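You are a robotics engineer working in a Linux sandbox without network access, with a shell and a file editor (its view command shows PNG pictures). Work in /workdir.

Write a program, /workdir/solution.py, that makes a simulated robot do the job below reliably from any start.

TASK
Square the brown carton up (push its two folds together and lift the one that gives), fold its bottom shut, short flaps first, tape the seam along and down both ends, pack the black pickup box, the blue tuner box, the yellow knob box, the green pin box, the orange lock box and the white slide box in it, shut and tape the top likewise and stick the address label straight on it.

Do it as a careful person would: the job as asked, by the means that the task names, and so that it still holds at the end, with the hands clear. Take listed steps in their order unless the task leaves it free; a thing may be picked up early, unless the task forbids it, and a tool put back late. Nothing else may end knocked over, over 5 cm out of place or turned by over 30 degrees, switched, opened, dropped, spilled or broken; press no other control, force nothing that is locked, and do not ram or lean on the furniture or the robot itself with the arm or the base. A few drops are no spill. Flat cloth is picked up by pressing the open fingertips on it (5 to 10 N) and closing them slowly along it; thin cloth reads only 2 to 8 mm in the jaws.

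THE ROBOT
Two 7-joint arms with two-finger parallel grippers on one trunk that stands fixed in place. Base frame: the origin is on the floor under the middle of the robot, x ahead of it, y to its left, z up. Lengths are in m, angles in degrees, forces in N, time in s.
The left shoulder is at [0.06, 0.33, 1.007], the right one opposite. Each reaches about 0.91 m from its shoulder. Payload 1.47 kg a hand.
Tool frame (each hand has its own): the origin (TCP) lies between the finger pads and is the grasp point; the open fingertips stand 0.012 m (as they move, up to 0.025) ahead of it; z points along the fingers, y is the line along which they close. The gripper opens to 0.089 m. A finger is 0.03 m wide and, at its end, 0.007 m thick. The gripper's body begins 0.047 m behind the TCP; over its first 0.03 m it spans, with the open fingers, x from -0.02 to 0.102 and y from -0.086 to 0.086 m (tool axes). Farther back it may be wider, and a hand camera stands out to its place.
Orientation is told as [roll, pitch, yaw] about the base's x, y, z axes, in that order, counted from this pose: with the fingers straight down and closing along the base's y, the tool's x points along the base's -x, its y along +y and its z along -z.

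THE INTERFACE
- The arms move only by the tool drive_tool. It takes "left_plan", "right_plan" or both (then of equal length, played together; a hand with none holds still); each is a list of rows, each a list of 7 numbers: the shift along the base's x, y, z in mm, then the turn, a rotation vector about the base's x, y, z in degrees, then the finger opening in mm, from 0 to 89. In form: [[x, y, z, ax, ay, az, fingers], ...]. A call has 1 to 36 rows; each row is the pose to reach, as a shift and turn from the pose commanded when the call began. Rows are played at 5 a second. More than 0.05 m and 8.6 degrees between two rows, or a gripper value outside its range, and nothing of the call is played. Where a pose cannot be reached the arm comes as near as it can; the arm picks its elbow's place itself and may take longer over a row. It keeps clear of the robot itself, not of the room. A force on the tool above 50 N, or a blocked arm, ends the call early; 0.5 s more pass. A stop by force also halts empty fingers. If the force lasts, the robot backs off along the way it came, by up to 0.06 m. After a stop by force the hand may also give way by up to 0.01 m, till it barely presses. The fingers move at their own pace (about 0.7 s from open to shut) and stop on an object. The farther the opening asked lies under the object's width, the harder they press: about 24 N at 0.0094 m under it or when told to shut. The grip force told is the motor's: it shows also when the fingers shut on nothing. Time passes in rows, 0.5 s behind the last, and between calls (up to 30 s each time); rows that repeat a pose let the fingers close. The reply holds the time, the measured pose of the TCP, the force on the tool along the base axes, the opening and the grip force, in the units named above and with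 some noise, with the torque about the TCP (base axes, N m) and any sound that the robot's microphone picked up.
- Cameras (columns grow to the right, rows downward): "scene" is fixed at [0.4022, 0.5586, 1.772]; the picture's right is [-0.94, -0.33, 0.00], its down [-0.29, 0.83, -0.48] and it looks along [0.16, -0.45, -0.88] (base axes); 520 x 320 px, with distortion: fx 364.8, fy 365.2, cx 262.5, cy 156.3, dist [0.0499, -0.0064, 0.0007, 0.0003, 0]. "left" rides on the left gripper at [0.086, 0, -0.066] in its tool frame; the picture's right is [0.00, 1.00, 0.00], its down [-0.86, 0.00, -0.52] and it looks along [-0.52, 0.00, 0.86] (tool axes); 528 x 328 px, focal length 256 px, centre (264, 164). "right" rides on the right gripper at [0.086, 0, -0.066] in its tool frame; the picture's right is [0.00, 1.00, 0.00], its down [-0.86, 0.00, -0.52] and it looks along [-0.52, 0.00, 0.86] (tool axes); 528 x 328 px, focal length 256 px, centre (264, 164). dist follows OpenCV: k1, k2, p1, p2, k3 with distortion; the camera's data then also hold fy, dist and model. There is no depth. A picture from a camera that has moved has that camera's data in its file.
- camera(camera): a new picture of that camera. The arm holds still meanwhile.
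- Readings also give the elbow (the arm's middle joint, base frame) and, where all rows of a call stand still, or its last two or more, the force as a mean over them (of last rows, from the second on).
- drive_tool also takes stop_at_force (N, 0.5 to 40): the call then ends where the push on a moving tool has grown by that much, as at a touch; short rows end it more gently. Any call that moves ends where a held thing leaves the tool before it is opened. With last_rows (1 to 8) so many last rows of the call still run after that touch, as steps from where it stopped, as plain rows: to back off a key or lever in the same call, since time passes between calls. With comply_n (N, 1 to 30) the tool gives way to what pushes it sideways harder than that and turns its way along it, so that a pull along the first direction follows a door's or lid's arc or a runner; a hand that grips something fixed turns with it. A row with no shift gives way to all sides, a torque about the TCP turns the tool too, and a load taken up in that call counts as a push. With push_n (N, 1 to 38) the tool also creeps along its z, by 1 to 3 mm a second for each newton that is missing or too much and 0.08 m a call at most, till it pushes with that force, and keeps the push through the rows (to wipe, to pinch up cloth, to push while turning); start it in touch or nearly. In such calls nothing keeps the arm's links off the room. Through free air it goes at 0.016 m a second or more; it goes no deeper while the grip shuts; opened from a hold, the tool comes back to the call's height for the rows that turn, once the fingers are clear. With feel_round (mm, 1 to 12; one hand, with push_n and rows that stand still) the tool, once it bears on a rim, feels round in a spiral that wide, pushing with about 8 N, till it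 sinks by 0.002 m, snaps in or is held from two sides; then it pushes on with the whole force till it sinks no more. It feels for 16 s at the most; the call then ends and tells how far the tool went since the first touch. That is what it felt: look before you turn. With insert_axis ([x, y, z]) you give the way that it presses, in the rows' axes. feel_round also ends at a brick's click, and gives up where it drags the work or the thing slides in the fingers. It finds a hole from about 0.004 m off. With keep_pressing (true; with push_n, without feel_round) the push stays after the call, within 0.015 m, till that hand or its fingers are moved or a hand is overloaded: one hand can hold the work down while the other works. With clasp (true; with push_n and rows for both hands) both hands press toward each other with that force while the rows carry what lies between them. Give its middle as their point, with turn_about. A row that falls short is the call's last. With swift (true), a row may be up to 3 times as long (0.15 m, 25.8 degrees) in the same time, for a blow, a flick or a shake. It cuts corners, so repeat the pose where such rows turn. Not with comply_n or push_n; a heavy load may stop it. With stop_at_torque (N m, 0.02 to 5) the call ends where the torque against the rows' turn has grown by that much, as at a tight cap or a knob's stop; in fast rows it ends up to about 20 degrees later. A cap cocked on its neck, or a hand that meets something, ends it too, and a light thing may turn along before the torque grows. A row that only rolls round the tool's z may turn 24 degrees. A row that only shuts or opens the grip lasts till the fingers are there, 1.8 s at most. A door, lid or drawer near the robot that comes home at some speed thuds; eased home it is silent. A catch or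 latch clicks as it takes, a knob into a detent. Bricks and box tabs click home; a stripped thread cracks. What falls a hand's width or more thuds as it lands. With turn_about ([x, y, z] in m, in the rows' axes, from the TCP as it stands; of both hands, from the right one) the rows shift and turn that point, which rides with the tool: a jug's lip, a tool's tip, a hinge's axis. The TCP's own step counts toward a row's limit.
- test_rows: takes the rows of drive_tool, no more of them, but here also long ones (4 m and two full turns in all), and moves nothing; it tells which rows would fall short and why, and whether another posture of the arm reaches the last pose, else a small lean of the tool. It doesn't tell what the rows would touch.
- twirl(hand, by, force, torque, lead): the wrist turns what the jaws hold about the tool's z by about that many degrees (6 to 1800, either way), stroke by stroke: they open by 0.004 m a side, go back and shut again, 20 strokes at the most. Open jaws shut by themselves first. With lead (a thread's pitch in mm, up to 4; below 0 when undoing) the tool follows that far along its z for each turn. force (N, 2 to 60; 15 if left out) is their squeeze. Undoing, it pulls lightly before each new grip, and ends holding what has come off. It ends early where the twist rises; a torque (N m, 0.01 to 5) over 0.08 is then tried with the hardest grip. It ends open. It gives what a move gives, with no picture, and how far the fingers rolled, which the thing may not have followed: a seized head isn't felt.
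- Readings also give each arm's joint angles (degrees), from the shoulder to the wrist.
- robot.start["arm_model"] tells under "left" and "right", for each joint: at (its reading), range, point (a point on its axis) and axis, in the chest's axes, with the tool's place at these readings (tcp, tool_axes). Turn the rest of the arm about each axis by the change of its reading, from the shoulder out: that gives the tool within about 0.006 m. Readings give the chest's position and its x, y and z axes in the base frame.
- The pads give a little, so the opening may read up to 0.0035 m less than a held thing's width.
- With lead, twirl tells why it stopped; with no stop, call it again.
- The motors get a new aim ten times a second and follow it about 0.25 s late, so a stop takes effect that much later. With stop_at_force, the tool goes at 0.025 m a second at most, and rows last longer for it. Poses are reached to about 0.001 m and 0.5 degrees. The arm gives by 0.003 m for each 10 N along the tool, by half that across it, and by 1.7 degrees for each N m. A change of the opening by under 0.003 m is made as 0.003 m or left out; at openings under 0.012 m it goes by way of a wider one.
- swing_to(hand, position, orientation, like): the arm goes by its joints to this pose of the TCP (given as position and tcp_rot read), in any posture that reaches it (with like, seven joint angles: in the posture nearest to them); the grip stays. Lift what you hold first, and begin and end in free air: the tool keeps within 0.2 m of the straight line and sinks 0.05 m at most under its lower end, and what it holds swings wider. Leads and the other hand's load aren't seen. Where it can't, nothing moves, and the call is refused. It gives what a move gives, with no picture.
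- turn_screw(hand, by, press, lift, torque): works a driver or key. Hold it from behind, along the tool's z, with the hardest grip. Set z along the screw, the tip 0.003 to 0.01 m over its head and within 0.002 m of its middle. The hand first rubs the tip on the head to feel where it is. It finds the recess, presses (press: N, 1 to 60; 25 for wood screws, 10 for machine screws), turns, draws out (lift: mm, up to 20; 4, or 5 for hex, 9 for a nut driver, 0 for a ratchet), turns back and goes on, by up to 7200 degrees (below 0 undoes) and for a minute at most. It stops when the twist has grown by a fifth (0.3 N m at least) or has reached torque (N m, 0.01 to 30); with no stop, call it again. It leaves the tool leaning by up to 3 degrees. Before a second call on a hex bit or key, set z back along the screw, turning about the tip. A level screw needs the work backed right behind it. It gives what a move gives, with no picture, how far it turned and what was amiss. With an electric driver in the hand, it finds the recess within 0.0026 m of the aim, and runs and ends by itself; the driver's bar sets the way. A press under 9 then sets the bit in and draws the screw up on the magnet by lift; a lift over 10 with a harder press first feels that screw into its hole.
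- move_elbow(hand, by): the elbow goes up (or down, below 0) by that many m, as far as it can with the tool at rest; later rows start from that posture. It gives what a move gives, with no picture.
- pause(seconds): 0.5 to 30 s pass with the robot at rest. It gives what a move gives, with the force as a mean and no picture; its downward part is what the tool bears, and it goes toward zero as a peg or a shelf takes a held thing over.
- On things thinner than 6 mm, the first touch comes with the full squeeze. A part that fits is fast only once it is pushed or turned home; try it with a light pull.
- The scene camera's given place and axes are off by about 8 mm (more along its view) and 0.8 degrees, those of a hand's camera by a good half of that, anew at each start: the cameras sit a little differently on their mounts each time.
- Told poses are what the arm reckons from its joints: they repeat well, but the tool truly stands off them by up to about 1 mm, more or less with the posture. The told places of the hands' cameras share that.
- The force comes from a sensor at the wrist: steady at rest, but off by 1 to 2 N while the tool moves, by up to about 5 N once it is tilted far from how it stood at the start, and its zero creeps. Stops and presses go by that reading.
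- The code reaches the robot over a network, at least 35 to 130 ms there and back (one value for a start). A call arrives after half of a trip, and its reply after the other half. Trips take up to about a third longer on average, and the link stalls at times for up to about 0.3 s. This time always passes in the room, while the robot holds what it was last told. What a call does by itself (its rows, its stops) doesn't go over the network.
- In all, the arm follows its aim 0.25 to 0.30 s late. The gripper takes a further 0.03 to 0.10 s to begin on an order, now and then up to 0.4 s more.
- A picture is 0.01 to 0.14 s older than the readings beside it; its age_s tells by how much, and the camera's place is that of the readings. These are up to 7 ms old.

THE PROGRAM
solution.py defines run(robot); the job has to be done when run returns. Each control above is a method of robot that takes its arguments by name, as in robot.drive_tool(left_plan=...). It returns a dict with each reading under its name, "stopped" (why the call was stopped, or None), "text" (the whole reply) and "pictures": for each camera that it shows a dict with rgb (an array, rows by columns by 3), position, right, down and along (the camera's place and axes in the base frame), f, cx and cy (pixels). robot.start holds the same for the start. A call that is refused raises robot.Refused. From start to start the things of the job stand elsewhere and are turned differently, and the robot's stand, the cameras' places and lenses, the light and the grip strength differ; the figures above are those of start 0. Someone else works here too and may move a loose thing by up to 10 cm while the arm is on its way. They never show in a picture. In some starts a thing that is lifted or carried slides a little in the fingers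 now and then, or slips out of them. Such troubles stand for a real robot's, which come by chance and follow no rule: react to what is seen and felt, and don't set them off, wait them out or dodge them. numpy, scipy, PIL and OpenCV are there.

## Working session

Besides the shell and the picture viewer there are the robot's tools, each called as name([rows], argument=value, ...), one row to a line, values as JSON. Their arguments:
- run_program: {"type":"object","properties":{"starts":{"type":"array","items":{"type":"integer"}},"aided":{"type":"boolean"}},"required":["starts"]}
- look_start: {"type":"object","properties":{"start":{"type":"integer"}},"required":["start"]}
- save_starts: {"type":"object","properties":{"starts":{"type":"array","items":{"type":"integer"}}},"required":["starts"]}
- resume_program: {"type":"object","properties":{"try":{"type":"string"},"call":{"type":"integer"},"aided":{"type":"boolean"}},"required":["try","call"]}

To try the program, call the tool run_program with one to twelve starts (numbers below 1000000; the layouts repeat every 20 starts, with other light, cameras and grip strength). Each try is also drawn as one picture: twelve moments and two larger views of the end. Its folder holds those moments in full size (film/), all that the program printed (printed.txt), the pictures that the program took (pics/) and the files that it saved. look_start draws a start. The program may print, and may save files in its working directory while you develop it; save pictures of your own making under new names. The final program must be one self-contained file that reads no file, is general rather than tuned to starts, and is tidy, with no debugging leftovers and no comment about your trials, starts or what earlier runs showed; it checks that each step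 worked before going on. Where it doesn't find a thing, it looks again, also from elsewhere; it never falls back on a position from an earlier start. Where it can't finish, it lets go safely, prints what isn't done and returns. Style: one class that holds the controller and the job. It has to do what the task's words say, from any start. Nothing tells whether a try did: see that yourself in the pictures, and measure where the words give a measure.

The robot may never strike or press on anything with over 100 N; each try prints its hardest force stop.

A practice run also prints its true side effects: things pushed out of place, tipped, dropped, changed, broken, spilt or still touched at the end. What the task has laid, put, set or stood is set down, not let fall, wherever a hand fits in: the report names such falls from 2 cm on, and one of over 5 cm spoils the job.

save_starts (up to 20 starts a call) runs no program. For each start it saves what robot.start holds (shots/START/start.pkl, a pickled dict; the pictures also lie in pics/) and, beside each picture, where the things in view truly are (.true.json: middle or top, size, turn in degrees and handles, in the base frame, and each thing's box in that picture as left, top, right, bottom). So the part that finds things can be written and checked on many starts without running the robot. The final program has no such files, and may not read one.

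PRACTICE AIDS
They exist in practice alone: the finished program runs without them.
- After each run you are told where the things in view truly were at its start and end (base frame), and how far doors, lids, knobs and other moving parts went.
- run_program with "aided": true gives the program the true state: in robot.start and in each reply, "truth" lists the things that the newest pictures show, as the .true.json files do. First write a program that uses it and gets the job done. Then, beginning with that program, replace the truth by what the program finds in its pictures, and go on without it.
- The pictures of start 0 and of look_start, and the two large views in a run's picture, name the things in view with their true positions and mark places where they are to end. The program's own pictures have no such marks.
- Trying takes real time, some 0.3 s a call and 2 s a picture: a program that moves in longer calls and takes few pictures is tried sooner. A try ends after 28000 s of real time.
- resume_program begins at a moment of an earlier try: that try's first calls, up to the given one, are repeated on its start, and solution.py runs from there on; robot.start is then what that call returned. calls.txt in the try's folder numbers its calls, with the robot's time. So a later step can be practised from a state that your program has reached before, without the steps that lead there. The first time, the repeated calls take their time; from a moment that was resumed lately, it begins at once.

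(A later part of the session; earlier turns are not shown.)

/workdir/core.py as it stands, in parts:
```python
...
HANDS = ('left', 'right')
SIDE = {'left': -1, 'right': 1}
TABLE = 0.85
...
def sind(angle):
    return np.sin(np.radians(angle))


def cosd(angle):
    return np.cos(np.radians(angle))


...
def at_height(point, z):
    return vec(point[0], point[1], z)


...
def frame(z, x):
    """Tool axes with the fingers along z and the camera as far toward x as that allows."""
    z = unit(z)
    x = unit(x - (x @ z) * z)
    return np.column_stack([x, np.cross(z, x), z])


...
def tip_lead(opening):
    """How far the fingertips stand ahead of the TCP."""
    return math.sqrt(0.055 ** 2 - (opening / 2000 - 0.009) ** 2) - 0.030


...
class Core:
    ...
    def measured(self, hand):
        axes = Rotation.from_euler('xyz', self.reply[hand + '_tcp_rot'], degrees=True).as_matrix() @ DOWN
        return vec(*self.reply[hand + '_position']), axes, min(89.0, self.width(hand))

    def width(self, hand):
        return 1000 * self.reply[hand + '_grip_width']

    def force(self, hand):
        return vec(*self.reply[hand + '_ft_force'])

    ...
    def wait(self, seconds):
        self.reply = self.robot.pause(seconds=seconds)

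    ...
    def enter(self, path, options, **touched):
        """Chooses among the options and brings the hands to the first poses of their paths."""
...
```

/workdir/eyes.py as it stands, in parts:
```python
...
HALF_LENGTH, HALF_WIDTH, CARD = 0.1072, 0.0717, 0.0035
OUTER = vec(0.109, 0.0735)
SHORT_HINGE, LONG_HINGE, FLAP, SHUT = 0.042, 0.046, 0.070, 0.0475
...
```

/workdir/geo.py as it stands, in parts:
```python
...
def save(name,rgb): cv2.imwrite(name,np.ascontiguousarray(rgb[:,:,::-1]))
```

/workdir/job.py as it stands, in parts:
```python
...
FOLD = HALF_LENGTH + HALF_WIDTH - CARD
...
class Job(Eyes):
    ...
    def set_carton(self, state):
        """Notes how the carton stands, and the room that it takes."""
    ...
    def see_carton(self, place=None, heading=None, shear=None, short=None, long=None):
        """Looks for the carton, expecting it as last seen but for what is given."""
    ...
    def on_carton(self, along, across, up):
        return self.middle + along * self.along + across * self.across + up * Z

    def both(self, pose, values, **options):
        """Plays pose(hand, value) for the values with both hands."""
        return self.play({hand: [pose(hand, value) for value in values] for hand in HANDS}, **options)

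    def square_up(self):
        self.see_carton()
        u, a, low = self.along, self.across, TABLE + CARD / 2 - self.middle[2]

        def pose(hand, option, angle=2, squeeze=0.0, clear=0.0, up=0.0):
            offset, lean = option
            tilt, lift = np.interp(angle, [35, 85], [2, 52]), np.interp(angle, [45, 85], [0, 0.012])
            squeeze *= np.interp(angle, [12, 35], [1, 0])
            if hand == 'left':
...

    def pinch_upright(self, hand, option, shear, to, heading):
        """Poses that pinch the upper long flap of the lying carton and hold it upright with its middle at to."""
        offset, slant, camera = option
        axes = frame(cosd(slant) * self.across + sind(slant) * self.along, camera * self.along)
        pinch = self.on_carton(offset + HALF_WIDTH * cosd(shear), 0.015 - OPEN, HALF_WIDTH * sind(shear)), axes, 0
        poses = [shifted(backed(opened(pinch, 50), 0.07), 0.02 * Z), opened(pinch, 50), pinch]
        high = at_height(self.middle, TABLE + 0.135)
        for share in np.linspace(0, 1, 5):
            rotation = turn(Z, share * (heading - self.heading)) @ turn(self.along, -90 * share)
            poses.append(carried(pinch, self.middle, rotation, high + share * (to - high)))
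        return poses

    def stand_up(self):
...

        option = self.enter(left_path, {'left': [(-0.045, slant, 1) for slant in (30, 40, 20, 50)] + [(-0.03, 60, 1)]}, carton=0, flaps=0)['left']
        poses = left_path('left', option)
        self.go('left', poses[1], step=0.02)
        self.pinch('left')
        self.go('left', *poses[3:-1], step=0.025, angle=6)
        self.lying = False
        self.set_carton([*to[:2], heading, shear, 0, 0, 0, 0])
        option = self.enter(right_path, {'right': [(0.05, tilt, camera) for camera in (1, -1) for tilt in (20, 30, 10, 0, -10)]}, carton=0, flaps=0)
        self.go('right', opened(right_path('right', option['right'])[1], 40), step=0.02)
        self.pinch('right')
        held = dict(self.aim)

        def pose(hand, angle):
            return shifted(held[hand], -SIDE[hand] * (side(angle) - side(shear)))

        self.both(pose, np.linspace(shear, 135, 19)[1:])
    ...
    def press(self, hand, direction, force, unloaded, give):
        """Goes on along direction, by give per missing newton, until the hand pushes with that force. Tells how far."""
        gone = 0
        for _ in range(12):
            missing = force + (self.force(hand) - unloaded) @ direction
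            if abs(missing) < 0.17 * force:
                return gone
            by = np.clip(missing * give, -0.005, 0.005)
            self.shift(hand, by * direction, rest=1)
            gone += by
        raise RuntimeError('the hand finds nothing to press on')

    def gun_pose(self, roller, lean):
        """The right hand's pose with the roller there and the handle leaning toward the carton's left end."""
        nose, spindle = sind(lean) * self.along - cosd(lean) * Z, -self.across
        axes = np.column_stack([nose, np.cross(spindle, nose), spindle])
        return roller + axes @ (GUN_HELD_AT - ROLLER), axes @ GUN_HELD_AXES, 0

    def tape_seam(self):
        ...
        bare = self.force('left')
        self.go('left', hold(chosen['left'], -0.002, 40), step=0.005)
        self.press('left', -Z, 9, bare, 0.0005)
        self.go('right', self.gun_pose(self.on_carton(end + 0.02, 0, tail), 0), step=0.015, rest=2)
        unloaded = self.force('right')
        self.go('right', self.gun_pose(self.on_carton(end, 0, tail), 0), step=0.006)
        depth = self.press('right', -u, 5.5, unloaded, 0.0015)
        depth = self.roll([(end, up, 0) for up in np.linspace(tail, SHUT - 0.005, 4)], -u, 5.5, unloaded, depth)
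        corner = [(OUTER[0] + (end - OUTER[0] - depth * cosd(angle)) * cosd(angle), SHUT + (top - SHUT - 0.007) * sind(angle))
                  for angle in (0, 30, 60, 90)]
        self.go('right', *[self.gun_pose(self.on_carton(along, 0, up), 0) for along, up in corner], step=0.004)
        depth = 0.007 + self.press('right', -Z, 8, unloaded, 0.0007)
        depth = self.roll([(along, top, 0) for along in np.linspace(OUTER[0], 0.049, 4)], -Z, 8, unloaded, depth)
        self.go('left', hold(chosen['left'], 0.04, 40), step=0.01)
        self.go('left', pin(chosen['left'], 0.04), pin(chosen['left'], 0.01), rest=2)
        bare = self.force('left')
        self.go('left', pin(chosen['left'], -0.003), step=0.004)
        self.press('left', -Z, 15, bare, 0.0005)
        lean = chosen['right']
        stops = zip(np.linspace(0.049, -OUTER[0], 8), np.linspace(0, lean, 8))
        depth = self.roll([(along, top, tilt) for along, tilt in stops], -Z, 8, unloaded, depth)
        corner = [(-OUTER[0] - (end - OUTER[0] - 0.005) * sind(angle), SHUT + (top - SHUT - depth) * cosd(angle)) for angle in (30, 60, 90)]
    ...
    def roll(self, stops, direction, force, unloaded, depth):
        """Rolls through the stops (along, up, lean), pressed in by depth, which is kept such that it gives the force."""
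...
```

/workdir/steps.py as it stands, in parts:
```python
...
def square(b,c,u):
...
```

resume_program(try="runs/062_start0", call=79, aided=true)

```text
start 0: the program ran to its end; ended at 188 s after 86 calls; force stops 0; side effects: none; picture: runs/064_start0/film.png
truly, at the start (base frame, m): brown carton middle [0.517, -0.08, 0.852], turned -62.0 degrees; black pickup box middle [0.469, 0.255, 0.866], turned -174.0 degrees; brown carton inside top [0.482, -0.099, 0.923], turned -62.0 degrees; blue tuner box middle [0.467, 0.383, 0.865], turned -179.0 degrees; yellow knob box middle [0.62, 0.334, 0.863], turned 26.0 degrees; green pin box middle [0.602, 0.229, 0.861], turned -17.0 degrees; orange lock box middle [0.621, 0.158, 0.863], turned -105.0 degrees; white slide box middle [0.532, 0.122, 0.865], turned 39.0 degrees; address label middle [0.72, 0.039, 0.932], turned -90.0 degrees; brown carton left bottom flap middle [0.432, -0.086, 0.858], turned to 0.0 degrees (shut 90.0, open 0.0); brown carton front bottom flap middle [0.445, -0.119, 0.852], turned to 0.0 degrees (shut 90.0, open 0.0); brown carton left wall middle [0.5, -0.049, 0.858], turned to 2.0 degrees (shut 90.0, open 0.0); brown carton back bottom flap middle [0.511, -0.242, 0.861], turned to 0.0 degrees (shut 90.0, open 0.0); brown carton left top flap middle [0.568, -0.013, 0.858], turned to 0.0 degrees (shut 90.0, open 0.0); brown carton back wall middle [0.583, -0.204, 0.861], turned to 178.0 degrees (shut 90.0, open 0.0); brown carton front top flap middle [0.588, -0.042, 0.852], turned to 0.0 degrees (shut 90.0, open 0.0)
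truly, at the end (base frame, m): black pickup box middle [0.469, 0.255, 0.866], turned -174.0 degrees; blue tuner box middle [0.467, 0.383, 0.865], turned -179.0 degrees; yellow knob box middle [0.62, 0.334, 0.863], turned 26.0 degrees; green pin box middle [0.602, 0.229, 0.861], turned -17.0 degrees; orange lock box middle [0.621, 0.158, 0.863], turned -105.0 degrees; white slide box middle [0.532, 0.122, 0.865], turned 39.0 degrees; address label middle [0.72, 0.039, 0.932], turned -90.0 degrees; brown carton left wall middle [0.5, -0.049, 0.858], turned to 2.0 degrees (shut 90.0, open 0.0); red tape gun middle [0.598, -0.415, 0.879], turned 12.0 degrees; brown carton left top flap middle [0.569, -0.012, 0.858], turned to 0.0 degrees (shut 90.0, open 0.0); brown carton left bottom flap middle [0.432, -0.085, 0.858], turned to 0.0 degrees (shut 90.0, open 0.0); brown carton back wall middle [0.583, -0.203, 0.861], turned to 178.0 degrees (shut 90.0, open 0.0); brown carton back bottom flap middle [0.511, -0.241, 0.861], turned to 0.0 degrees (shut 90.0, open 0.0); brown carton back top flap middle [0.655, -0.165, 0.861], turned to 0.0 degrees (shut 90.0, open 0.0); brown carton front top flap middle [0.589, -0.041, 0.852], turned to 0.1 degrees (shut 90.0, open 0.0); label feeder middle [0.773, 0.039, 0.893], turned -90.0 degrees
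truly, parts that move: brown carton left bottom flap turns from 90 (shut) to 0 (open) degrees: 0 at the start, 0 to 0 on the way, 0 at the end; brown carton front bottom flap turns from 90 (shut) to 0 (open) degrees: 0 at the start, 0 to 0.1 on the way, 0.1 at the end; brown carton left wall turns from 90 (shut) to 0 (open) degrees: 2 at the start, 2 to 10.1 on the way, 2 at the end; brown carton back bottom flap turns from 90 (shut) to 0 (open) degrees: 0 at the start, 0 to 0 on the way, 0 at the end; brown carton left top flap turns from 90 (shut) to 0 (open) degrees: 0 at the start, 0 to 0 on the way, 0 at the end; brown carton back wall turns from 90 (shut) to 0 (open) degrees: 178 at the start, 170 to 178 on the way, 178 at the end; brown carton front top flap turns from 90 (shut) to 0 (open) degrees: 0 at the start, 0 to 0.1 on the way, 0.1 at the end; brown carton back top flap turns from 90 (shut) to 0 (open) degrees: 0 at the start, 0 to 0 on the way, 0 at the end
[(0.002, 8), (0.008, 8)] 16N:2.1 23N:2.8 29N:2.9 lift0.004:4.7 got [3.1 6.5 6.2] [10.9  5.6 -3.8] [ 12. -26.   1.]
   after 2.0
[(0.002, 8), (0.002, 0)] 16N:2.0 23N:2.0 29N:2.1 lift0.004:2.1 lift0.008:2.1 lift0.016:2.1 got [3.1 6.4 5.7] [ 4.  -2.  -3.8] [ 13. -25.   1.]
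   after 2.0
[(0.002, 8), (0.002, -6)] 16N:2.1 23N:2.1 29N:2.1 lift0.004:2.1 lift0.008:2.1 lift0.016:10.1 got [3.  6.4 5.1] [ 4.3 -8.  -4.1] [ 12. -25.   3.]
   after 2.0
[(0.003, 8), (0.0065, 8)] 15N:2.1 22N:2.1 28N:3.2 lift0.004:5.0 got [3.  6.4 5.7] [ 9.1  5.6 -3.4] [ 12. -25.   0.]
   after 2.0
[(0.001, 8), (0.0095, 8)] 14N:2.0 22N:2.1 27N:2.9 lift0.004:4.5 got [3.1 6.5 5.3] [12.5  5.7 -2.9] [ 12. -25.   1.]
   after 2.0
[(0.002, 2), (0.002, 0)] 17N:2.0 24N:2.0 29N:3.0 lift0.004:4.6 got [1.4 0.1 5.5] [ 4.5 -2.2 -4.2] [ 12. -26.   1.]
   after 2.0
```

```bash
cd /workdir && python - <<'EOF'
import re
s=open('job.py').read()
a=s.index('    def square_up(self):'); b=s.index('    def pinch_upright(')
new='''    def fold_pose(self, hand, option, angle=2, squeeze=0.0, up=0.0):
        """Shut fingers against a fold of the lying carton while its walls stand at that angle."""
        (offset, lean), (height, slant) = option
        u, a, low = self.along, self.across, TABLE - self.middle[2]
        tilt, lift = np.interp(angle, [35, 85], [2, 52]), np.interp(angle, [45, 85], [0, 0.012])
        if hand == 'left':
            axes = frame(sind(tilt) * u + cosd(tilt) * (sind(lean) * a - cosd(lean) * Z), u)
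            corner = self.on_carton(squeeze - FOLD - 0.03 * cosd(tilt), offset, low + 0.0015 + lift + 0.007 * sind(lean))
        else:
            axes = frame(-sind(slant) * u - cosd(slant) * Z, -u)
            rise = angle - math.degrees(math.asin((0.03 * (sind(tilt) - sind(2)) + lift) / 0.21))
            corner = self.on_carton(FOLD - 0.14 * (1 - cosd(rise)) - squeeze, offset,
                                    low + height - 0.08 * max(squeeze, 0) + 0.14 * (sind(rise) - sind(2)))
        tip = corner + 0.015 * axes[:, 0] * -SIDE[hand]
        return tip + up * Z - axes[:, 2] * tip_lead(0), axes, 0

    def square_up(self):
        """Pushes the folds together, lifts the right one and bends the creases past square."""
        self.see_carton()
        holds = [(0.002, 1), (0.0065, 8), (0.003, -6), (0.008, 8)]

        def path(hand, option):
            return ([self.fold_pose(hand, (option, holds[0]), 2, squeeze, up) for squeeze, up in ((-0.01, 0.06), (0.015, 0))]
                    + [self.fold_pose(hand, (option, holds[0]), angle) for angle in (35, 60, 85, 105, 70, 40)])

        def move(stops, **options):
            self.both(lambda hand, stop: self.fold_pose(hand, (stance, hold), *stop), stops, **options)

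        def span():
            tips = [self.measured(hand)[0] + tip_lead(0) * self.measured(hand)[1][:, 2] for hand in HANDS]
            return np.linalg.norm(tips[1] - tips[0])

        stance = self.enter(path, {'left': [(0, 0), (-0.02, 0), (-0.02, 12), (-0.02, 24)], 'right': [(0, 0)]}, carton=0, flaps=0)['left']
        for hold in holds:
            move([(2, -0.01, 0.012), (2, -0.01, 0.002)], step=0.02, rest=1)
            unloaded, squeeze = self.force('right'), 0
            move([(2, 0)], step=0.003)
            while (push := (self.force('right') - unloaded) @ self.along) < 30 and squeeze < 0.04:
                squeeze += (34 - push) * 0.00055
                move([(2, squeeze)], step=0.004, rest=1)
            flat = span()
            move([(angle, squeeze) for angle in (4, 6, 8, 10, 12, 14, 16)], rest=1)
            print(f'   square {hold} squeeze {1000*squeeze:.0f} push {push:.0f} -> {(self.force("right") - unloaded) @ self.along:.0f} shrink {1000*(flat-span()):.1f}')
            if flat - span() > 0.0016 and (self.force('right') - unloaded) @ self.along > 12:
                break
            move([(angle, squeeze) for angle in (12, 8, 4, 2)] + [(2, -0.01, 0.002)], step=0.008)
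        else:
            move([(2, -0.01, 0.06)])
            raise RuntimeError('the carton does not open')
        angles = [18, 21, 25, 30, *range(35, 106, 5), *range(100, 39, -5)]
        move([(angle, np.interp(angle, [16, 35, 70], [squeeze, 0.003, 0])) for angle in angles] + [(40, -0.02), (40, -0.02, 0.1)])
        self.see_carton(self.on_carton(-HALF_WIDTH * (1 - cosd(45)), 0, 0), shear=45)

'''
s=s[:a]+new+s[b:]
s=s.replace("        tip = corner + 0.015 * axes[:, 0] * -SIDE[hand]\n","        tip = corner - SIDE[hand] * 0.015 * axes[:, 0]\n")
open('job.py','w').write(s)
EOF
cat > solution.py <<'EOF'
import sys; sys.path.insert(0,'/workdir')
from job import *
from dev import Dev,Aided
class J(Aided,Dev,Job): quiet=True
def run(robot): J(robot).run()
EOF
python - <<'EOF'
import sys; sys.path.insert(0,'/workdir')
from job import *
j=Job.__new__(Job); j.blocks={}; j.lying,j.taped=True,False; j.set_carton([.55,-.142,0,2,0,0,0,0])
for h in HANDS:
    p,R,_=j.fold_pose(h,((0,0),(.002,1))); t=p+R[:,2]*tip_lead(0); print(h,(t-at_height(j.middle,TABLE)).round(4),FOLD,R[:,0].round(2))
EOF
```

```text
left [-0.1904  0.      0.002 ] 0.1754 [1.   0.   0.03]
right [0.1903 0.     0.0017] 0.1754 [-1.    0.    0.02]
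```

run_program(starts=[0,3], aided=true)

```text
start 0: the program crashed; ended at 168 s after 124 calls; force stops 0; side effects: sh carton back bottom is still touched; sh carton front bottom is still touched; picture: runs/065_start0/film.png
truly, at the start (base frame, m): brown carton middle [0.517, -0.08, 0.852], turned -62.0 degrees; black pickup box middle [0.469, 0.255, 0.866], turned -174.0 degrees; brown carton inside top [0.482, -0.099, 0.923], turned -62.0 degrees; blue tuner box middle [0.467, 0.383, 0.865], turned -179.0 degrees; yellow knob box middle [0.62, 0.334, 0.863], turned 26.0 degrees; green pin box middle [0.602, 0.229, 0.861], turned -17.0 degrees; orange lock box middle [0.621, 0.158, 0.863], turned -105.0 degrees; white slide box middle [0.532, 0.122, 0.865], turned 39.0 degrees; address label middle [0.72, 0.039, 0.932], turned -90.0 degrees; brown carton left bottom flap middle [0.432, -0.086, 0.858], turned to 0.0 degrees (shut 90.0, open 0.0); brown carton front bottom flap middle [0.445, -0.119, 0.852], turned to 0.0 degrees (shut 90.0, open 0.0); brown carton left wall middle [0.5, -0.049, 0.858], turned to 2.0 degrees (shut 90.0, open 0.0); brown carton back bottom flap middle [0.511, -0.242, 0.861], turned to 0.0 degrees (shut 90.0, open 0.0); brown carton left top flap middle [0.568, -0.013, 0.858], turned to 0.0 degrees (shut 90.0, open 0.0); brown carton back wall middle [0.583, -0.204, 0.861], turned to 178.0 degrees (shut 90.0, open 0.0); brown carton front top flap middle [0.588, -0.042, 0.852], turned to 0.0 degrees (shut 90.0, open 0.0)
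truly, at the end (base frame, m): brown carton middle [0.472, -0.06, 0.965], turned -62.0 degrees; black pickup box middle [0.469, 0.255, 0.866], turned -174.0 degrees; brown carton inside top [0.528, -0.03, 1.017], turned -62.0 degrees; blue tuner box middle [0.467, 0.383, 0.865], turned -179.0 degrees; yellow knob box middle [0.62, 0.334, 0.863], turned 26.0 degrees; green pin box middle [0.602, 0.229, 0.861], turned -17.0 degrees; orange lock box middle [0.621, 0.158, 0.863], turned -105.0 degrees; white slide box middle [0.532, 0.122, 0.865], turned 39.0 degrees; address label middle [0.72, 0.039, 0.932], turned -90.0 degrees; brown carton back bottom flap middle [0.592, -0.124, 1.062], turned to -8.6 degrees (shut 90.0, open 0.0); brown carton front bottom flap middle [0.465, -0.063, 1.046], turned to 11.5 degrees (shut 90.0, open 0.0); brown carton right bottom flap middle [0.572, -0.191, 1.049], turned to -0.0 degrees (shut 90.0, open 0.0); brown carton back wall middle [0.6, -0.12, 0.981], turned to 143.9 degrees (shut 90.0, open 0.0); brown carton left bottom flap middle [0.477, 0.002, 1.05], turned to -7.1 degrees (shut 90.0, open 0.0); brown carton right wall middle [0.585, -0.184, 0.973], turned to 36.1 degrees (shut 90.0, open 0.0); brown carton left wall middle [0.488, 0.005, 0.973], turned to 36.1 degrees (shut 90.0, open 0.0)
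truly, parts that move: brown carton left bottom flap turns from 90 (shut) to 0 (open) degrees: 0 at the start, -7.1 to 0 on the way, -7.1 at the end; brown carton front bottom flap turns from 90 (shut) to 0 (open) degrees: 0 at the start, 0 to 11.5 on the way, 11.5 at the end; brown carton left wall turns from 90 (shut) to 0 (open) degrees: 2 at the start, 2 to 47.7 on the way, 36.1 at the end; brown carton back bottom flap turns from 90 (shut) to 0 (open) degrees: 0 at the start, -9.8 to 0.2 on the way, -8.6 at the end; brown carton left top flap turns from 90 (shut) to 0 (open) degrees: 0 at the start, 0 to 0 on the way, 0 at the end; brown carton back wall turns from 90 (shut) to 0 (open) degrees: 178 at the start, 132.3 to 178 on the way, 143.9 at the end; brown carton front top flap turns from 90 (shut) to 0 (open) degrees: 0 at the start, 0 to 0.1 on the way, 0 at the end; brown carton back top flap turns from 90 (shut) to 0 (open) degrees: 0 at the start, 0 to 0 on the way, 0 at the end
   posture asked [ 28.  -1.  24.  70. -27. 118. -16.] got [ 41.  -1.  12.  70. -27. 118. -16.]
   posture asked [ 63.  37.  40.   4. -90. 143.  86.] got [ 41.  20.  39.  38. -58. 134. 103.]
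   posture asked [ 42.  -5.  30.  67. -48. 103.  45.] got [ 33.  -5.  38.  67. -47. 102.  45.]
  carton t=71 [ 0.55  -0.142] [-61.8   2.    0.    0.    0.    0. ] off [-0. -0.] 0.2 resid 0.9
  carton t=79 [ 0.55  -0.142] [-61.8   2.    0.    0.    0.    0. ] off [0. 0.] 0.0 resid 0.9
   posture asked [ 76.   2. -56. 131.  69.  52. -95.] got [ 65.   2. -45. 131.  69.  51. -95.]
   square (0.002, 1) squeeze 23 push 32 -> 35 shrink 0.6
   square (0.0065, 8) squeeze 23 push 32 -> 31 shrink 3.2
  carton t=131 [ 0.542 -0.129] [-62.   37.5   0.   -0.    0.1   0. ] off [ 2. -5.] -0.1 resid 0.7
   stand_up: [(0.05, 30.0, 1.0)] cost 8.6 L 0.0 R 0.6 gap 2
       r: strain 0.1@1.0/3 q=[-34, 3, 49, 99, 27, 86, 75] short 0 gun 185@2.0
   posture asked [-27.  -2.  31.  90.  15.  99.  48.] got [-16.  -2.  20.  90.  15.  99.  48.]
Traceback (most recent call last):
  File "solution.py", line 5, in run
    def run(robot): J(robot).run()
                    ~~~~~~~~~~~~^^
  File "/workdir/job.py", line 31, in run
    self.stand_up()
    ~~~~~~~~~~~~~^^
  File "/workdir/job.py", line 186, in stand_up
    self.pinch('right')
    ~~~~~~~~~~^^^^^^^^^
  File "/workdir/job.py", line 202, in pinch
    raise RuntimeError('the flap is not between the fingers')
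RuntimeError: the flap is not between the fingers

start 3: the program crashed; ended at 364 s after 266 calls; force stops 0; side effects: sh carton back bottom is still touched; sh carton front bottom is still touched; sh gun is still touched; picture: runs/065_start3/film.png
truly, at the start (base frame, m): brown carton middle [0.573, -0.103, 0.852], turned -73.0 degrees; black pickup box middle [0.506, 0.133, 0.866], turned -26.0 degrees; brown carton inside top [0.535, -0.115, 0.923], turned -73.0 degrees; blue tuner box middle [0.513, 0.279, 0.865], turned -96.0 degrees; yellow knob box middle [0.618, 0.22, 0.863], turned -74.0 degrees; green pin box middle [0.674, 0.35, 0.861], turned -4.0 degrees; orange lock box middle [0.674, 0.124, 0.863], turned -60.0 degrees; white slide box middle [0.59, 0.092, 0.865], turned -104.0 degrees; address label middle [0.77, 0.039, 0.932], turned -90.0 degrees; brown carton left bottom flap middle [0.488, -0.092, 0.858], turned to 0.0 degrees (shut 90.0, open 0.0); brown carton front bottom flap middle [0.495, -0.127, 0.852], turned to 0.0 degrees (shut 90.0, open 0.0); brown carton left wall middle [0.563, -0.07, 0.858], turned to 2.0 degrees (shut 90.0, open 0.0); brown carton back bottom flap middle [0.535, -0.261, 0.861], turned to 0.0 degrees (shut 90.0, open 0.0); brown carton left top flap middle [0.637, -0.047, 0.858], turned to 0.0 degrees (shut 90.0, open 0.0); brown carton back wall middle [0.613, -0.237, 0.861], turned to 178.0 degrees (shut 90.0, open 0.0); brown carton front top flap middle [0.651, -0.08, 0.852], turned to 0.0 degrees (shut 90.0, open 0.0)
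truly, at the end (base frame, m): brown carton middle [0.5, -0.127, 0.966], turned -58.0 degrees; black pickup box middle [0.506, 0.133, 0.866], turned -26.0 degrees; brown carton inside top [0.561, -0.089, 1.006], turned -58.0 degrees; blue tuner box middle [0.513, 0.279, 0.865], turned -96.0 degrees; yellow knob box middle [0.618, 0.22, 0.863], turned -74.0 degrees; green pin box middle [0.674, 0.35, 0.861], turned -4.0 degrees; orange lock box middle [0.674, 0.124, 0.863], turned -60.0 degrees; white slide box middle [0.59, 0.092, 0.865], turned -104.0 degrees; address label middle [0.77, 0.039, 0.932], turned -90.0 degrees; brown carton left bottom flap middle [0.524, -0.03, 1.009], turned to 89.5 degrees (shut 90.0, open 0.0); red tape gun middle [0.647, -0.231, 1.112], turned -59.0 degrees; brown carton front bottom flap middle [0.53, -0.108, 1.014], turned to 86.4 degrees (shut 90.0, open 0.0); brown carton back bottom flap middle [0.593, -0.072, 1.014], turned to 86.4 degrees (shut 90.0, open 0.0); brown carton left wall middle [0.505, 0.001, 0.966], turned to 89.0 degrees (shut 90.0, open 0.0); brown carton back wall middle [0.623, -0.053, 0.966], turned to 91.0 degrees (shut 90.0, open 0.0); brown carton right bottom flap middle [0.599, -0.15, 1.006], turned to 93.1 degrees (shut 90.0, open 0.0)
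truly, parts that move: brown carton left bottom flap turns from 90 (shut) to 0 (open) degrees: 0 at the start, -0.6 to 135.8 on the way, 89.5 at the end; brown carton front bottom flap turns from 90 (shut) to 0 (open) degrees: 0 at the start, 0 to 86.4 on the way, 86.4 at the end; brown carton left wall turns from 90 (shut) to 0 (open) degrees: 2 at the start, 2 to 135 on the way, 89 at the end; brown carton back bottom flap turns from 90 (shut) to 0 (open) degrees: 0 at the start, -1.5 to 86.4 on the way, 86.4 at the end; brown carton left top flap turns from 90 (shut) to 0 (open) degrees: 0 at the start, 0 to 0 on the way, 0 at the end; brown carton back wall turns from 90 (shut) to 0 (open) degrees: 178 at the start, 45 to 178 on the way, 91 at the end; brown carton front top flap turns from 90 (shut) to 0 (open) degrees: 0 at the start, 0 to 0.9 on the way, 0.9 at the end; brown carton back top flap turns from 90 (shut) to 0 (open) degrees: 0 at the start, 0 to 0 on the way, 0 at the end
ved
   posture asked [  45.   31.  -13.    9. -104.  158.   -8.] got [  42.   19.    4.   28. -104.  163.    9.]
   posture asked [ 65.  37.  38.   3. -92. 143.  84.] got [ 43.  18.  37.  39. -57. 134. 102.]
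  carton t=88 [ 0.593 -0.17 ] [-73.3   2.    0.    0.    0.    0. ] off [-1. -1.] -0.3 resid 0.9
  carton t=97 [ 0.593 -0.17 ] [-73.3   2.    0.    0.    0.    0. ] off [0. 0.] 0.0 resid 0.9
   square_up: [(0, 0), (0, 0)] cost 26.2 L 0.7 R 25.4 gap 124
       l: strain 0.2@5.0/8 q=[-51, 57, 74, 131, -45, 6, -30] short 1 black 12@4.0 | r: strain 0.0@1.0/8 q=[-36, 35, 44, 95, -26, 61, -92] short 0 gun -9@1.0
   square (0.002, 1) squeeze 24 push 32 -> 32 shrink 3.4
  carton t=135 [ 0.588 -0.156] [-73.4  42.2   0.   -0.    0.1   0. ] off [ 2. -5.] -0.1 resid 0.8
   posture asked [ 20.  -4.  42. 129. -77.  52.  54.] got [ 30.  -4.  33. 129. -77.  53.  54.]
   posture asked [-19.   1.  22.  73.   0. 114.  20.] got [ -6.   1.   8.  73.   0. 114.  20.]
  carton t=204 [ 0.562 -0.098] [-59.3  92.8  -0.6  -0.    0.8  -0.6] off [ 4. -2.] 0.2 resid 1.0
  carton t=243 [ 0.559 -0.092] [-59.4  89.4  81.6  93.2   0.8  -0.6] off [-3.  6.] -0.2 resid 1.0
  carton t=279 [ 0.561 -0.091] [-58.6  89.   87.2  93.1  46.8  47.8] off [2. 1.] 0.8 resid 1.0
   gun in hand: width 22.0 [ 38. -18.  38.]
   refused right [-79.  -2.  61. 111.  -9.  61.  36.] it found no way there; nothing moved
   gun in hand: width 22.0 [ 37. -17.  38.]
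      roll 123 10 depth 11.2 push 4.2 L [-1.3  1.1  8.6] rips [': rip']
      roll 123 26 depth 12.9 push 5.2 L [-2.1  1.9  8.6] rips [': rip']
      roll 123 42 depth 12.9 push 4.9 L [-2.   2.   8.4] rips [': rip']
Traceback (most recent call last):
  File "solution.py", line 5, in run
    def run(robot): J(robot).run()
                    ~~~~~~~~~~~~^^
  File "/workdir/job.py", line 32, in run
    self.shut()
    ~~~~~~~~~^^
  File "/workdir/job.py", line 82, in shut
    self.tape_seam()
    ~~~~~~~~~~~~~~^^
  File "/workdir/job.py", line 317, in tape_seam
    depth = 0.007 + self.press('right', -Z, 8, unloaded, 0.0007)
                    ~~~~~~~~~~^^^^^^^^^^^^^^^^^^^^^^^^^^^^^^^^^^
  File "/workdir/job.py", line 276, in press
    raise RuntimeError('the hand finds nothing to press on')
RuntimeError: the hand finds nothing to press on
```

```bash
cd /workdir && tail -22 runs/065_start3/calls.txt | cut -c1-220; ls runs/065_start3 runs/065_start3/film; head -c 600 runs/065_start3/printed.txt
```

```text
242 341.9 s drive_tool
243 342.9 s drive_tool
244 343.8 s drive_tool
245 344.8 s drive_tool
246 346.2 s drive_tool
247 347.2 s drive_tool
248 348.1 s drive_tool
249 349.5 s drive_tool
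250 350.9 s drive_tool
251 352.7 s drive_tool
252 353.7 s drive_tool
253 354.6 s drive_tool
254 355.6 s drive_tool
255 356.6 s drive_tool
256 357.6 s drive_tool
257 358.6 s drive_tool
258 359.5 s drive_tool
259 360.5 s drive_tool
260 361.5 s drive_tool
261 362.5 s drive_tool
262 363.4 s drive_tool
263 364.4 s drive_tool
runs/065_start3:
calls.txt
film
film.png
look001.pkl
look002.pkl
look003.pkl
look004.pkl
look005.pkl
look006.pkl
look007.pkl
look008.pkl
look009.pkl
look010.pkl
pics
printed.txt
solution.py

runs/065_start3/film:
00_0s.png
01_22s.png
02_44s.png
03_66s.png
04_88s.png
05_103s.png
06_135s.png
07_179s.png
08_215s.png
09_272s.png
10_306s.png
11_364s.png
   posture asked [ 63.  36.  42.   5. -92. 143.  86.] got [ 38.  21.  48.  36. -63. 136. 103.]
   refused left [  6.  18.  63.  64. -47. 112. 114.] it found no way there; nothing moved
   travel lacks 7 mm
   refused left [ 19.  -1.   6.  80. -19. 174.  20.] it found no way there; nothing moved
   posture asked [  45.   31.  -13.    9. -104.  158.   -8.] got [  42.   19.    4.   28. -104.  163.    9.]
   posture asked [ 65.  37.  38.   3. -92. 143.  84.] got [ 43.  18.  37.  39. -57. 134. 102.]
  carton t=88 [ 0.593 -0.17 ] [-73.3   2.    0.    0.    0.    0. ] off [-1. -1.] -0.3 resid 0.9
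  c
```

View /workdir/runs/065_start3/film.png

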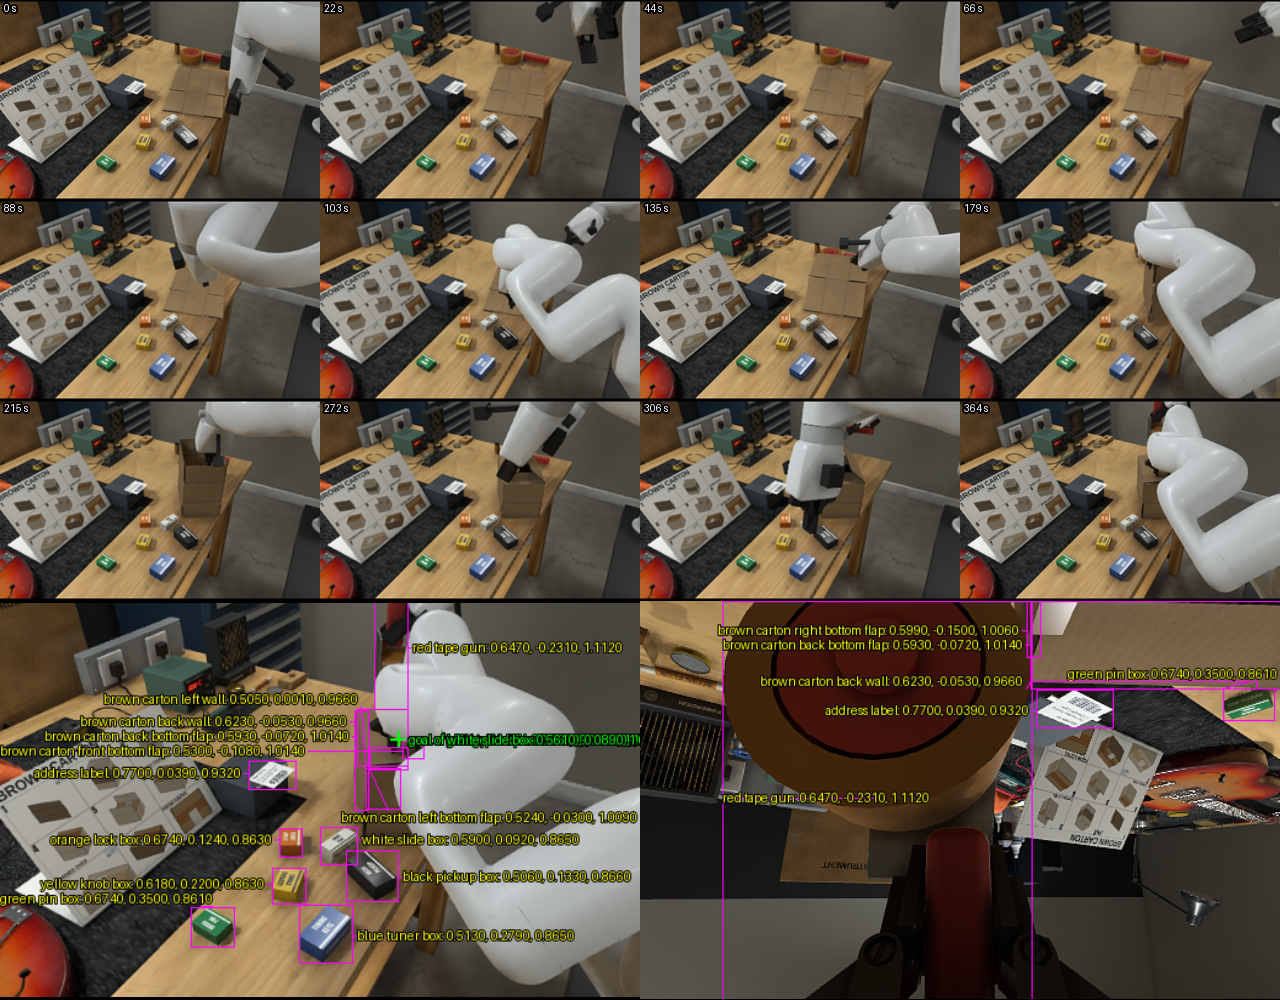

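```bash
cd /workdir && cat runs/036_start14/solution.py | tail -22; cat runs/040_start14/solution.py | tail -30; cut -c1-200 runs/036_start14/printed.txt | tail -14; cut -c1-160 runs/040_start14/printed.txt | tail -24
```

```text
import sys; sys.path.insert(0,'/workdir')
from steps import *
def run(robot):
    b=Base(robot); b.g['right']=0; b.g['left']=40
    C=vec(0.448,-0.304,1.0135); u=az(-55); a=np.cross(Z,u)
    d=-u; E=C+u*0.109
    def rep(t):
        r=b.last; print(t,'R',np.round([b.force('right')@u,b.force('right')@a,b.force('right')[2]],1),'T',round(np.array(r['right_torque'])@a,2),'w',r['right_grip_width'],r['right_grip_force'],'L',r['left_ft_force'],[l for l in r['text'].split('\n') if not l.startswith(('left_', 'right_', 'chest', 'clock')) and 'allow a turn' not in l])
    for s in (0.010,0.006,0.003,0.0):
        b.go('right',*gun(E+u*s-Z*0.05,d,0),step=0.004,hold=2); rep(s)
    for z in (-0.035,-0.02,-0.005):
        b.go('right',*gun(E+Z*z,d,0),step=0.004,hold=2); rep(z)
    b.state('',('scene',))
    for t in (30,60,90):
        b.go('right',*gun(E+(u*cosd(t)+Z*sind(t))*np.interp(t,[0,90],[0.001,0.008]),d,0),step=0.004,hold=2); rep(t)
    b.state('',('scene',))
    for s in (0.02,0.04,0.06):
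        b.go('right',*gun(E+d*s+Z*0.008,d,0),step=0.005,hold=2); rep(s)
    b.state('',('left','scene'))
import sys; sys.path.insert(0,'/workdir')
from steps import *
def run(robot):
    b=Base(robot); b.g['right']=0; b.g['left']=0
    C=vec(0.451,-0.307,1.0135); u=az(-54); a=np.cross(Z,u)
    d=-u; E=C+u*0.109; F=C-u*0.109
    def rep(t):
        r=b.last; print(t,'R',np.round([b.force('right')@u,b.force('right')@a,b.force('right')[2]],1),'L',r['left_ft_force'],sounds(r))
    b.go('left',b.p['left']-Z*0.006,step=0.003)
    for l,s in ((65,0.0075),(65,0.006),(85,0.008),(85,0.006)):
        b.go('right',*gun(F+d*0.02-Z*0.002,d,l),step=0.01,dstep=4)
        b.go('right',*gun(F+d*s-Z*0.002,d,l),step=0.004,hold=1); rep((l,s))
        b.go('right',*gun(F+d*s-Z*0.06,d,l),step=0.005,hold=1); rep('  down')
        b.go('right',*gun(F+d*0.02-Z*0.06,d,l),step=0.005)
        if 'rip' in b.last['text']: print('rip off')
    b.go('right',*gun(F+d*0.06+Z*0.03+a*-0.15,d,0),step=0.02,dstep=5)
    b.go('left',b.p['left']+Z*0.06)
    b.go('left',*b.cam_pose(F-Z*0.02,0.25,-55,45)); b.state('',('left',))
0.003 R [ 5.   0.3 -4.6] T -1.03 w 0.0225 25.3 L [-1.0, 2.0, 9.0] []
0.0 R [ 5.7  0.3 -4.2] T -1.24 w 0.0225 25.0 L [-1.4, 2.5, 9.2] []
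-0.035 R [ 6.5 -0.1 -5.3] T -1.15 w 0.0225 24.4 L [-2.0, 3.3, 9.2] ['heard: rip']
-0.02 R [ 6.   0.3 -5.3] T -1.13 w 0.0225 25.4 L [-2.2, 3.5, 9.1] []
-0.005 R [ 5.8  0.1 -5. ] T -1.11 w 0.0225 24.4 L [-2.4, 4.0, 9.3] ['heard: rip']
<> t=232.6 carton [0.389, -0.343, 0.967] yaw -55.0 tilt 90 | lbf=92 lw=87 fbf=90 bbf=90 bw=93 rbf=90 ftf=2 rw=87 rtf=-0
30 R [ 3.4  0.3 -1.9] T -0.59 w 0.0225 24.6 L [-1.7, 2.8, 8.9] ['heard: rip']
60 R [ 2.8  0.6 -2.9] T -0.45 w 0.0225 25.3 L [-1.8, 2.8, 8.9] []
90 R [ 2.9  0.4 -2.6] T -0.55 w 0.0225 25.2 L [-1.7, 2.9, 8.9] []
<> t=236.8 carton [0.389, -0.343, 0.966] yaw -55.0 tilt 90 | lbf=92 lw=87 fbf=90 bbf=90 bw=93 rbf=90 ftf=2 rw=87
0.02 R [0.3 0.5 3.1] T 0.09 w 0.0221 24.7 L [-1.3, 2.3, 8.7] []
0.04 R [0.3 0.3 3. ] T 0.07 w 0.0221 24.3 L [-1.5, 2.5, 8.8] ['heard: rip']
0.06 R [0.5 0.7 2.8] T 0.11 w 0.0221 24.8 L [-1.4, 2.4, 8.6] ['heard: rip']
<> t=242.7 carton [0.389, -0.343, 0.966] yaw -55.0 tilt 90 | lbf=92 lw=87 fbf=90 bbf=90 bw=93 rbf=90 ftf=2 rw=87
(65, 0.0075) R [-3.2  1.4 -3.6] L [-1.4, 1.6, 15.5] []
  down R [-3.   1.  -4.2] L [-1.5, 1.3, 15.4] ['heard: rip']
rip off
(65, 0.006) R [-5.1  1.2 -3.8] L [-1.0, 0.9, 15.3] ['heard: rip']
  down R [-3.7  1.4 -3.6] L [-1.0, 0.6, 15.5] ['heard: rip']
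rip off
(85, 0.008) R [-4.3  1.  -3.9] L [-0.6, 0.4, 15.2] ['heard: rip']
  down R [-4.   1.3 -3.8] L [-0.8, 0.2, 15.2] ['heard: rip']
rip off
(85, 0.006) R [-6.5  1.  -3.8] L [0.5, -1.3, 15.0] ['heard: rip']
  down R [-5.1  1.3 -3.5] L [0.3, -1.4, 15.0] ['heard: rip']
rip off
<> t=313.1 carton [0.392, -0.348, 0.966] yaw -53.0 tilt 90 | lbf=92 lw=87 fbf=90 bbf=90 ltf=0 bw=93
```

```bash
cd /workdir && python - <<'EOF'
from PIL import Image
im=Image.open('runs/065_start0/film.png'); print(im.size); im.crop((0,400,1280,1000)).save('v/a.png')
EOF
tail -12 runs/065_start0/calls.txt
```

```text
(1280, 1000)
113 147.9 s swing_to
114 149.3 s drive_tool
115 150.7 s drive_tool
116 152.7 s drive_tool
117 157.4 s drive_tool
118 159.0 s swing_to
119 160.4 s swing_to
120 161.8 s swing_to
121 163.2 s swing_to
122 164.6 s drive_tool
123 166.0 s drive_tool
124 167.8 s drive_tool
```

View /workdir/v/a.png

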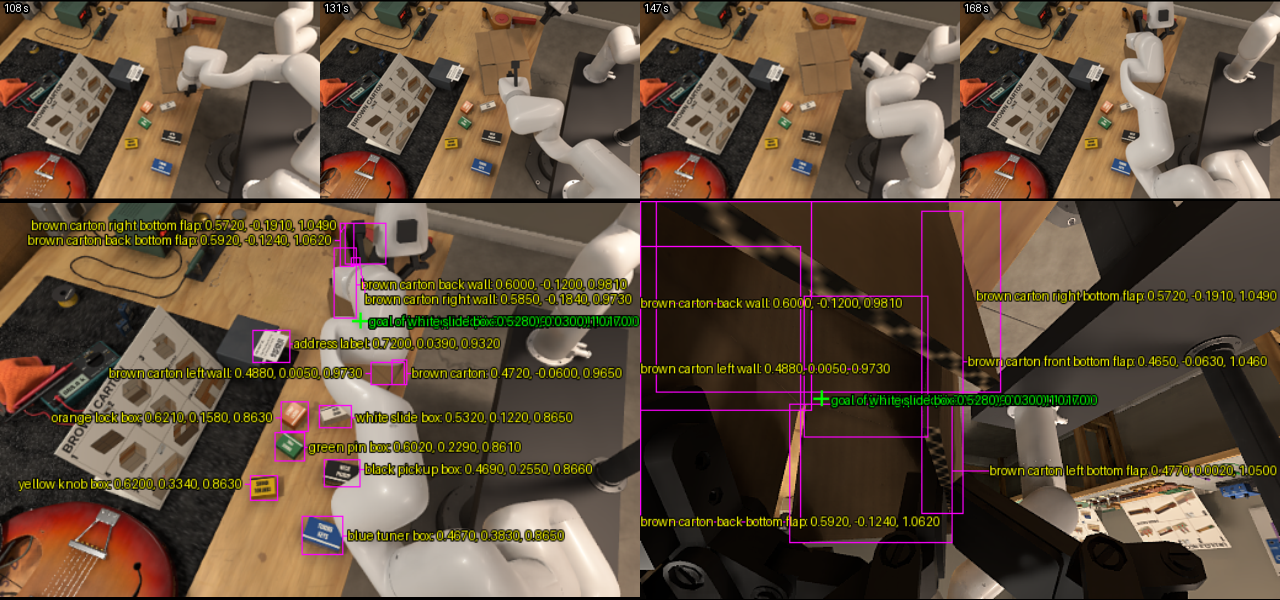

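```bash
cd /workdir && python - <<'EOF'
s=open('job.py').read()
s=s.replace("""        (offset, lean), (height, slant) = option
""","""        (offset, lean), (height, slant) = option
        height, slant = np.interp(angle, [16, 45], [height, 0]), np.interp(angle, [16, 45], [slant, 0])
""")
s=s.replace("holds = [(0.002, 1), (0.0065, 8), (0.003, -6), (0.008, 8)]","holds = [(0.0065, 8), (0.002, 1), (0.008, 8), (0.003, -6)]")
s=s.replace("""        angles = [18, 21, 25, 30, *range(35, 106, 5), *range(100, 39, -5)]
        move([(angle, np.interp(angle, [16, 35, 70], [squeeze, 0.003, 0])) for angle in angles] + [(40, -0.02), (40, -0.02, 0.1)])
        self.see_carton(self.on_carton(-HALF_WIDTH * (1 - cosd(45)), 0, 0), shear=45)
""","""        move([(angle, np.interp(angle, [16, 40, 85], [squeeze, 0.007, 0])) for angle in (18, 21, *range(25, 106, 5))])
        self.wait(6)
        move([(angle,) for angle in range(100, 39, -5)] + [(40, -0.02), (40, -0.02, 0.1)])
        self.see_carton(self.on_carton(-HALF_WIDTH * (1 - cosd(52)), 0, 0), shear=52)
""")
s=s.replace("""raise RuntimeError('the flap is not between the fingers')""","""raise RuntimeError(f'the flap is not between the fingers {self.width(hand)}')""")
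s=s.replace("[(0.05, tilt, camera) for camera in (1, -1) for tilt in (20, 30, 10, 0, -10)]","[(offset, tilt, camera) for offset in (0.05, 0.06) for camera in (1, -1) for tilt in (20, 30, 10, 0)]")
s=s.replace("""        corner = [(OUTER[0] + (end - OUTER[0] - depth * cosd(angle)) * cosd(angle), SHUT + (top - SHUT - 0.007) * sind(angle))
                  for angle in (0, 30, 60, 90)]
        self.go('right', *[self.gun_pose(self.on_carton(along, 0, up), 0) for along, up in corner], step=0.004)
        depth = 0.007 + self.press('right', -Z, 8, unloaded, 0.0007)
        depth = self.roll([(along, top, 0) for along in np.linspace(OUTER[0], 0.049, 4)], -Z, 8, unloaded, depth)
""","""        corner = [(end - depth, SHUT + 0.003), (OUTER[0] - 0.004, SHUT + 0.01), (OUTER[0] - 0.008, top - 0.003)]
        self.go('right', *[self.gun_pose(self.on_carton(along, 0, up), 0) for along, up in corner], step=0.003)
        depth = 0.003 + self.press('right', -Z, 8, unloaded, 0.0007)
        depth = self.roll([(along, top, 0) for along in np.linspace(corner[-1][0], 0.049, 4)], -Z, 8, unloaded, depth)
""")
s=s.replace("""        for _ in range(12):
            missing""","""        for _ in range(8):
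            missing""")
open('job.py','w').write(s)
EOF
```

```text
(no output)
```

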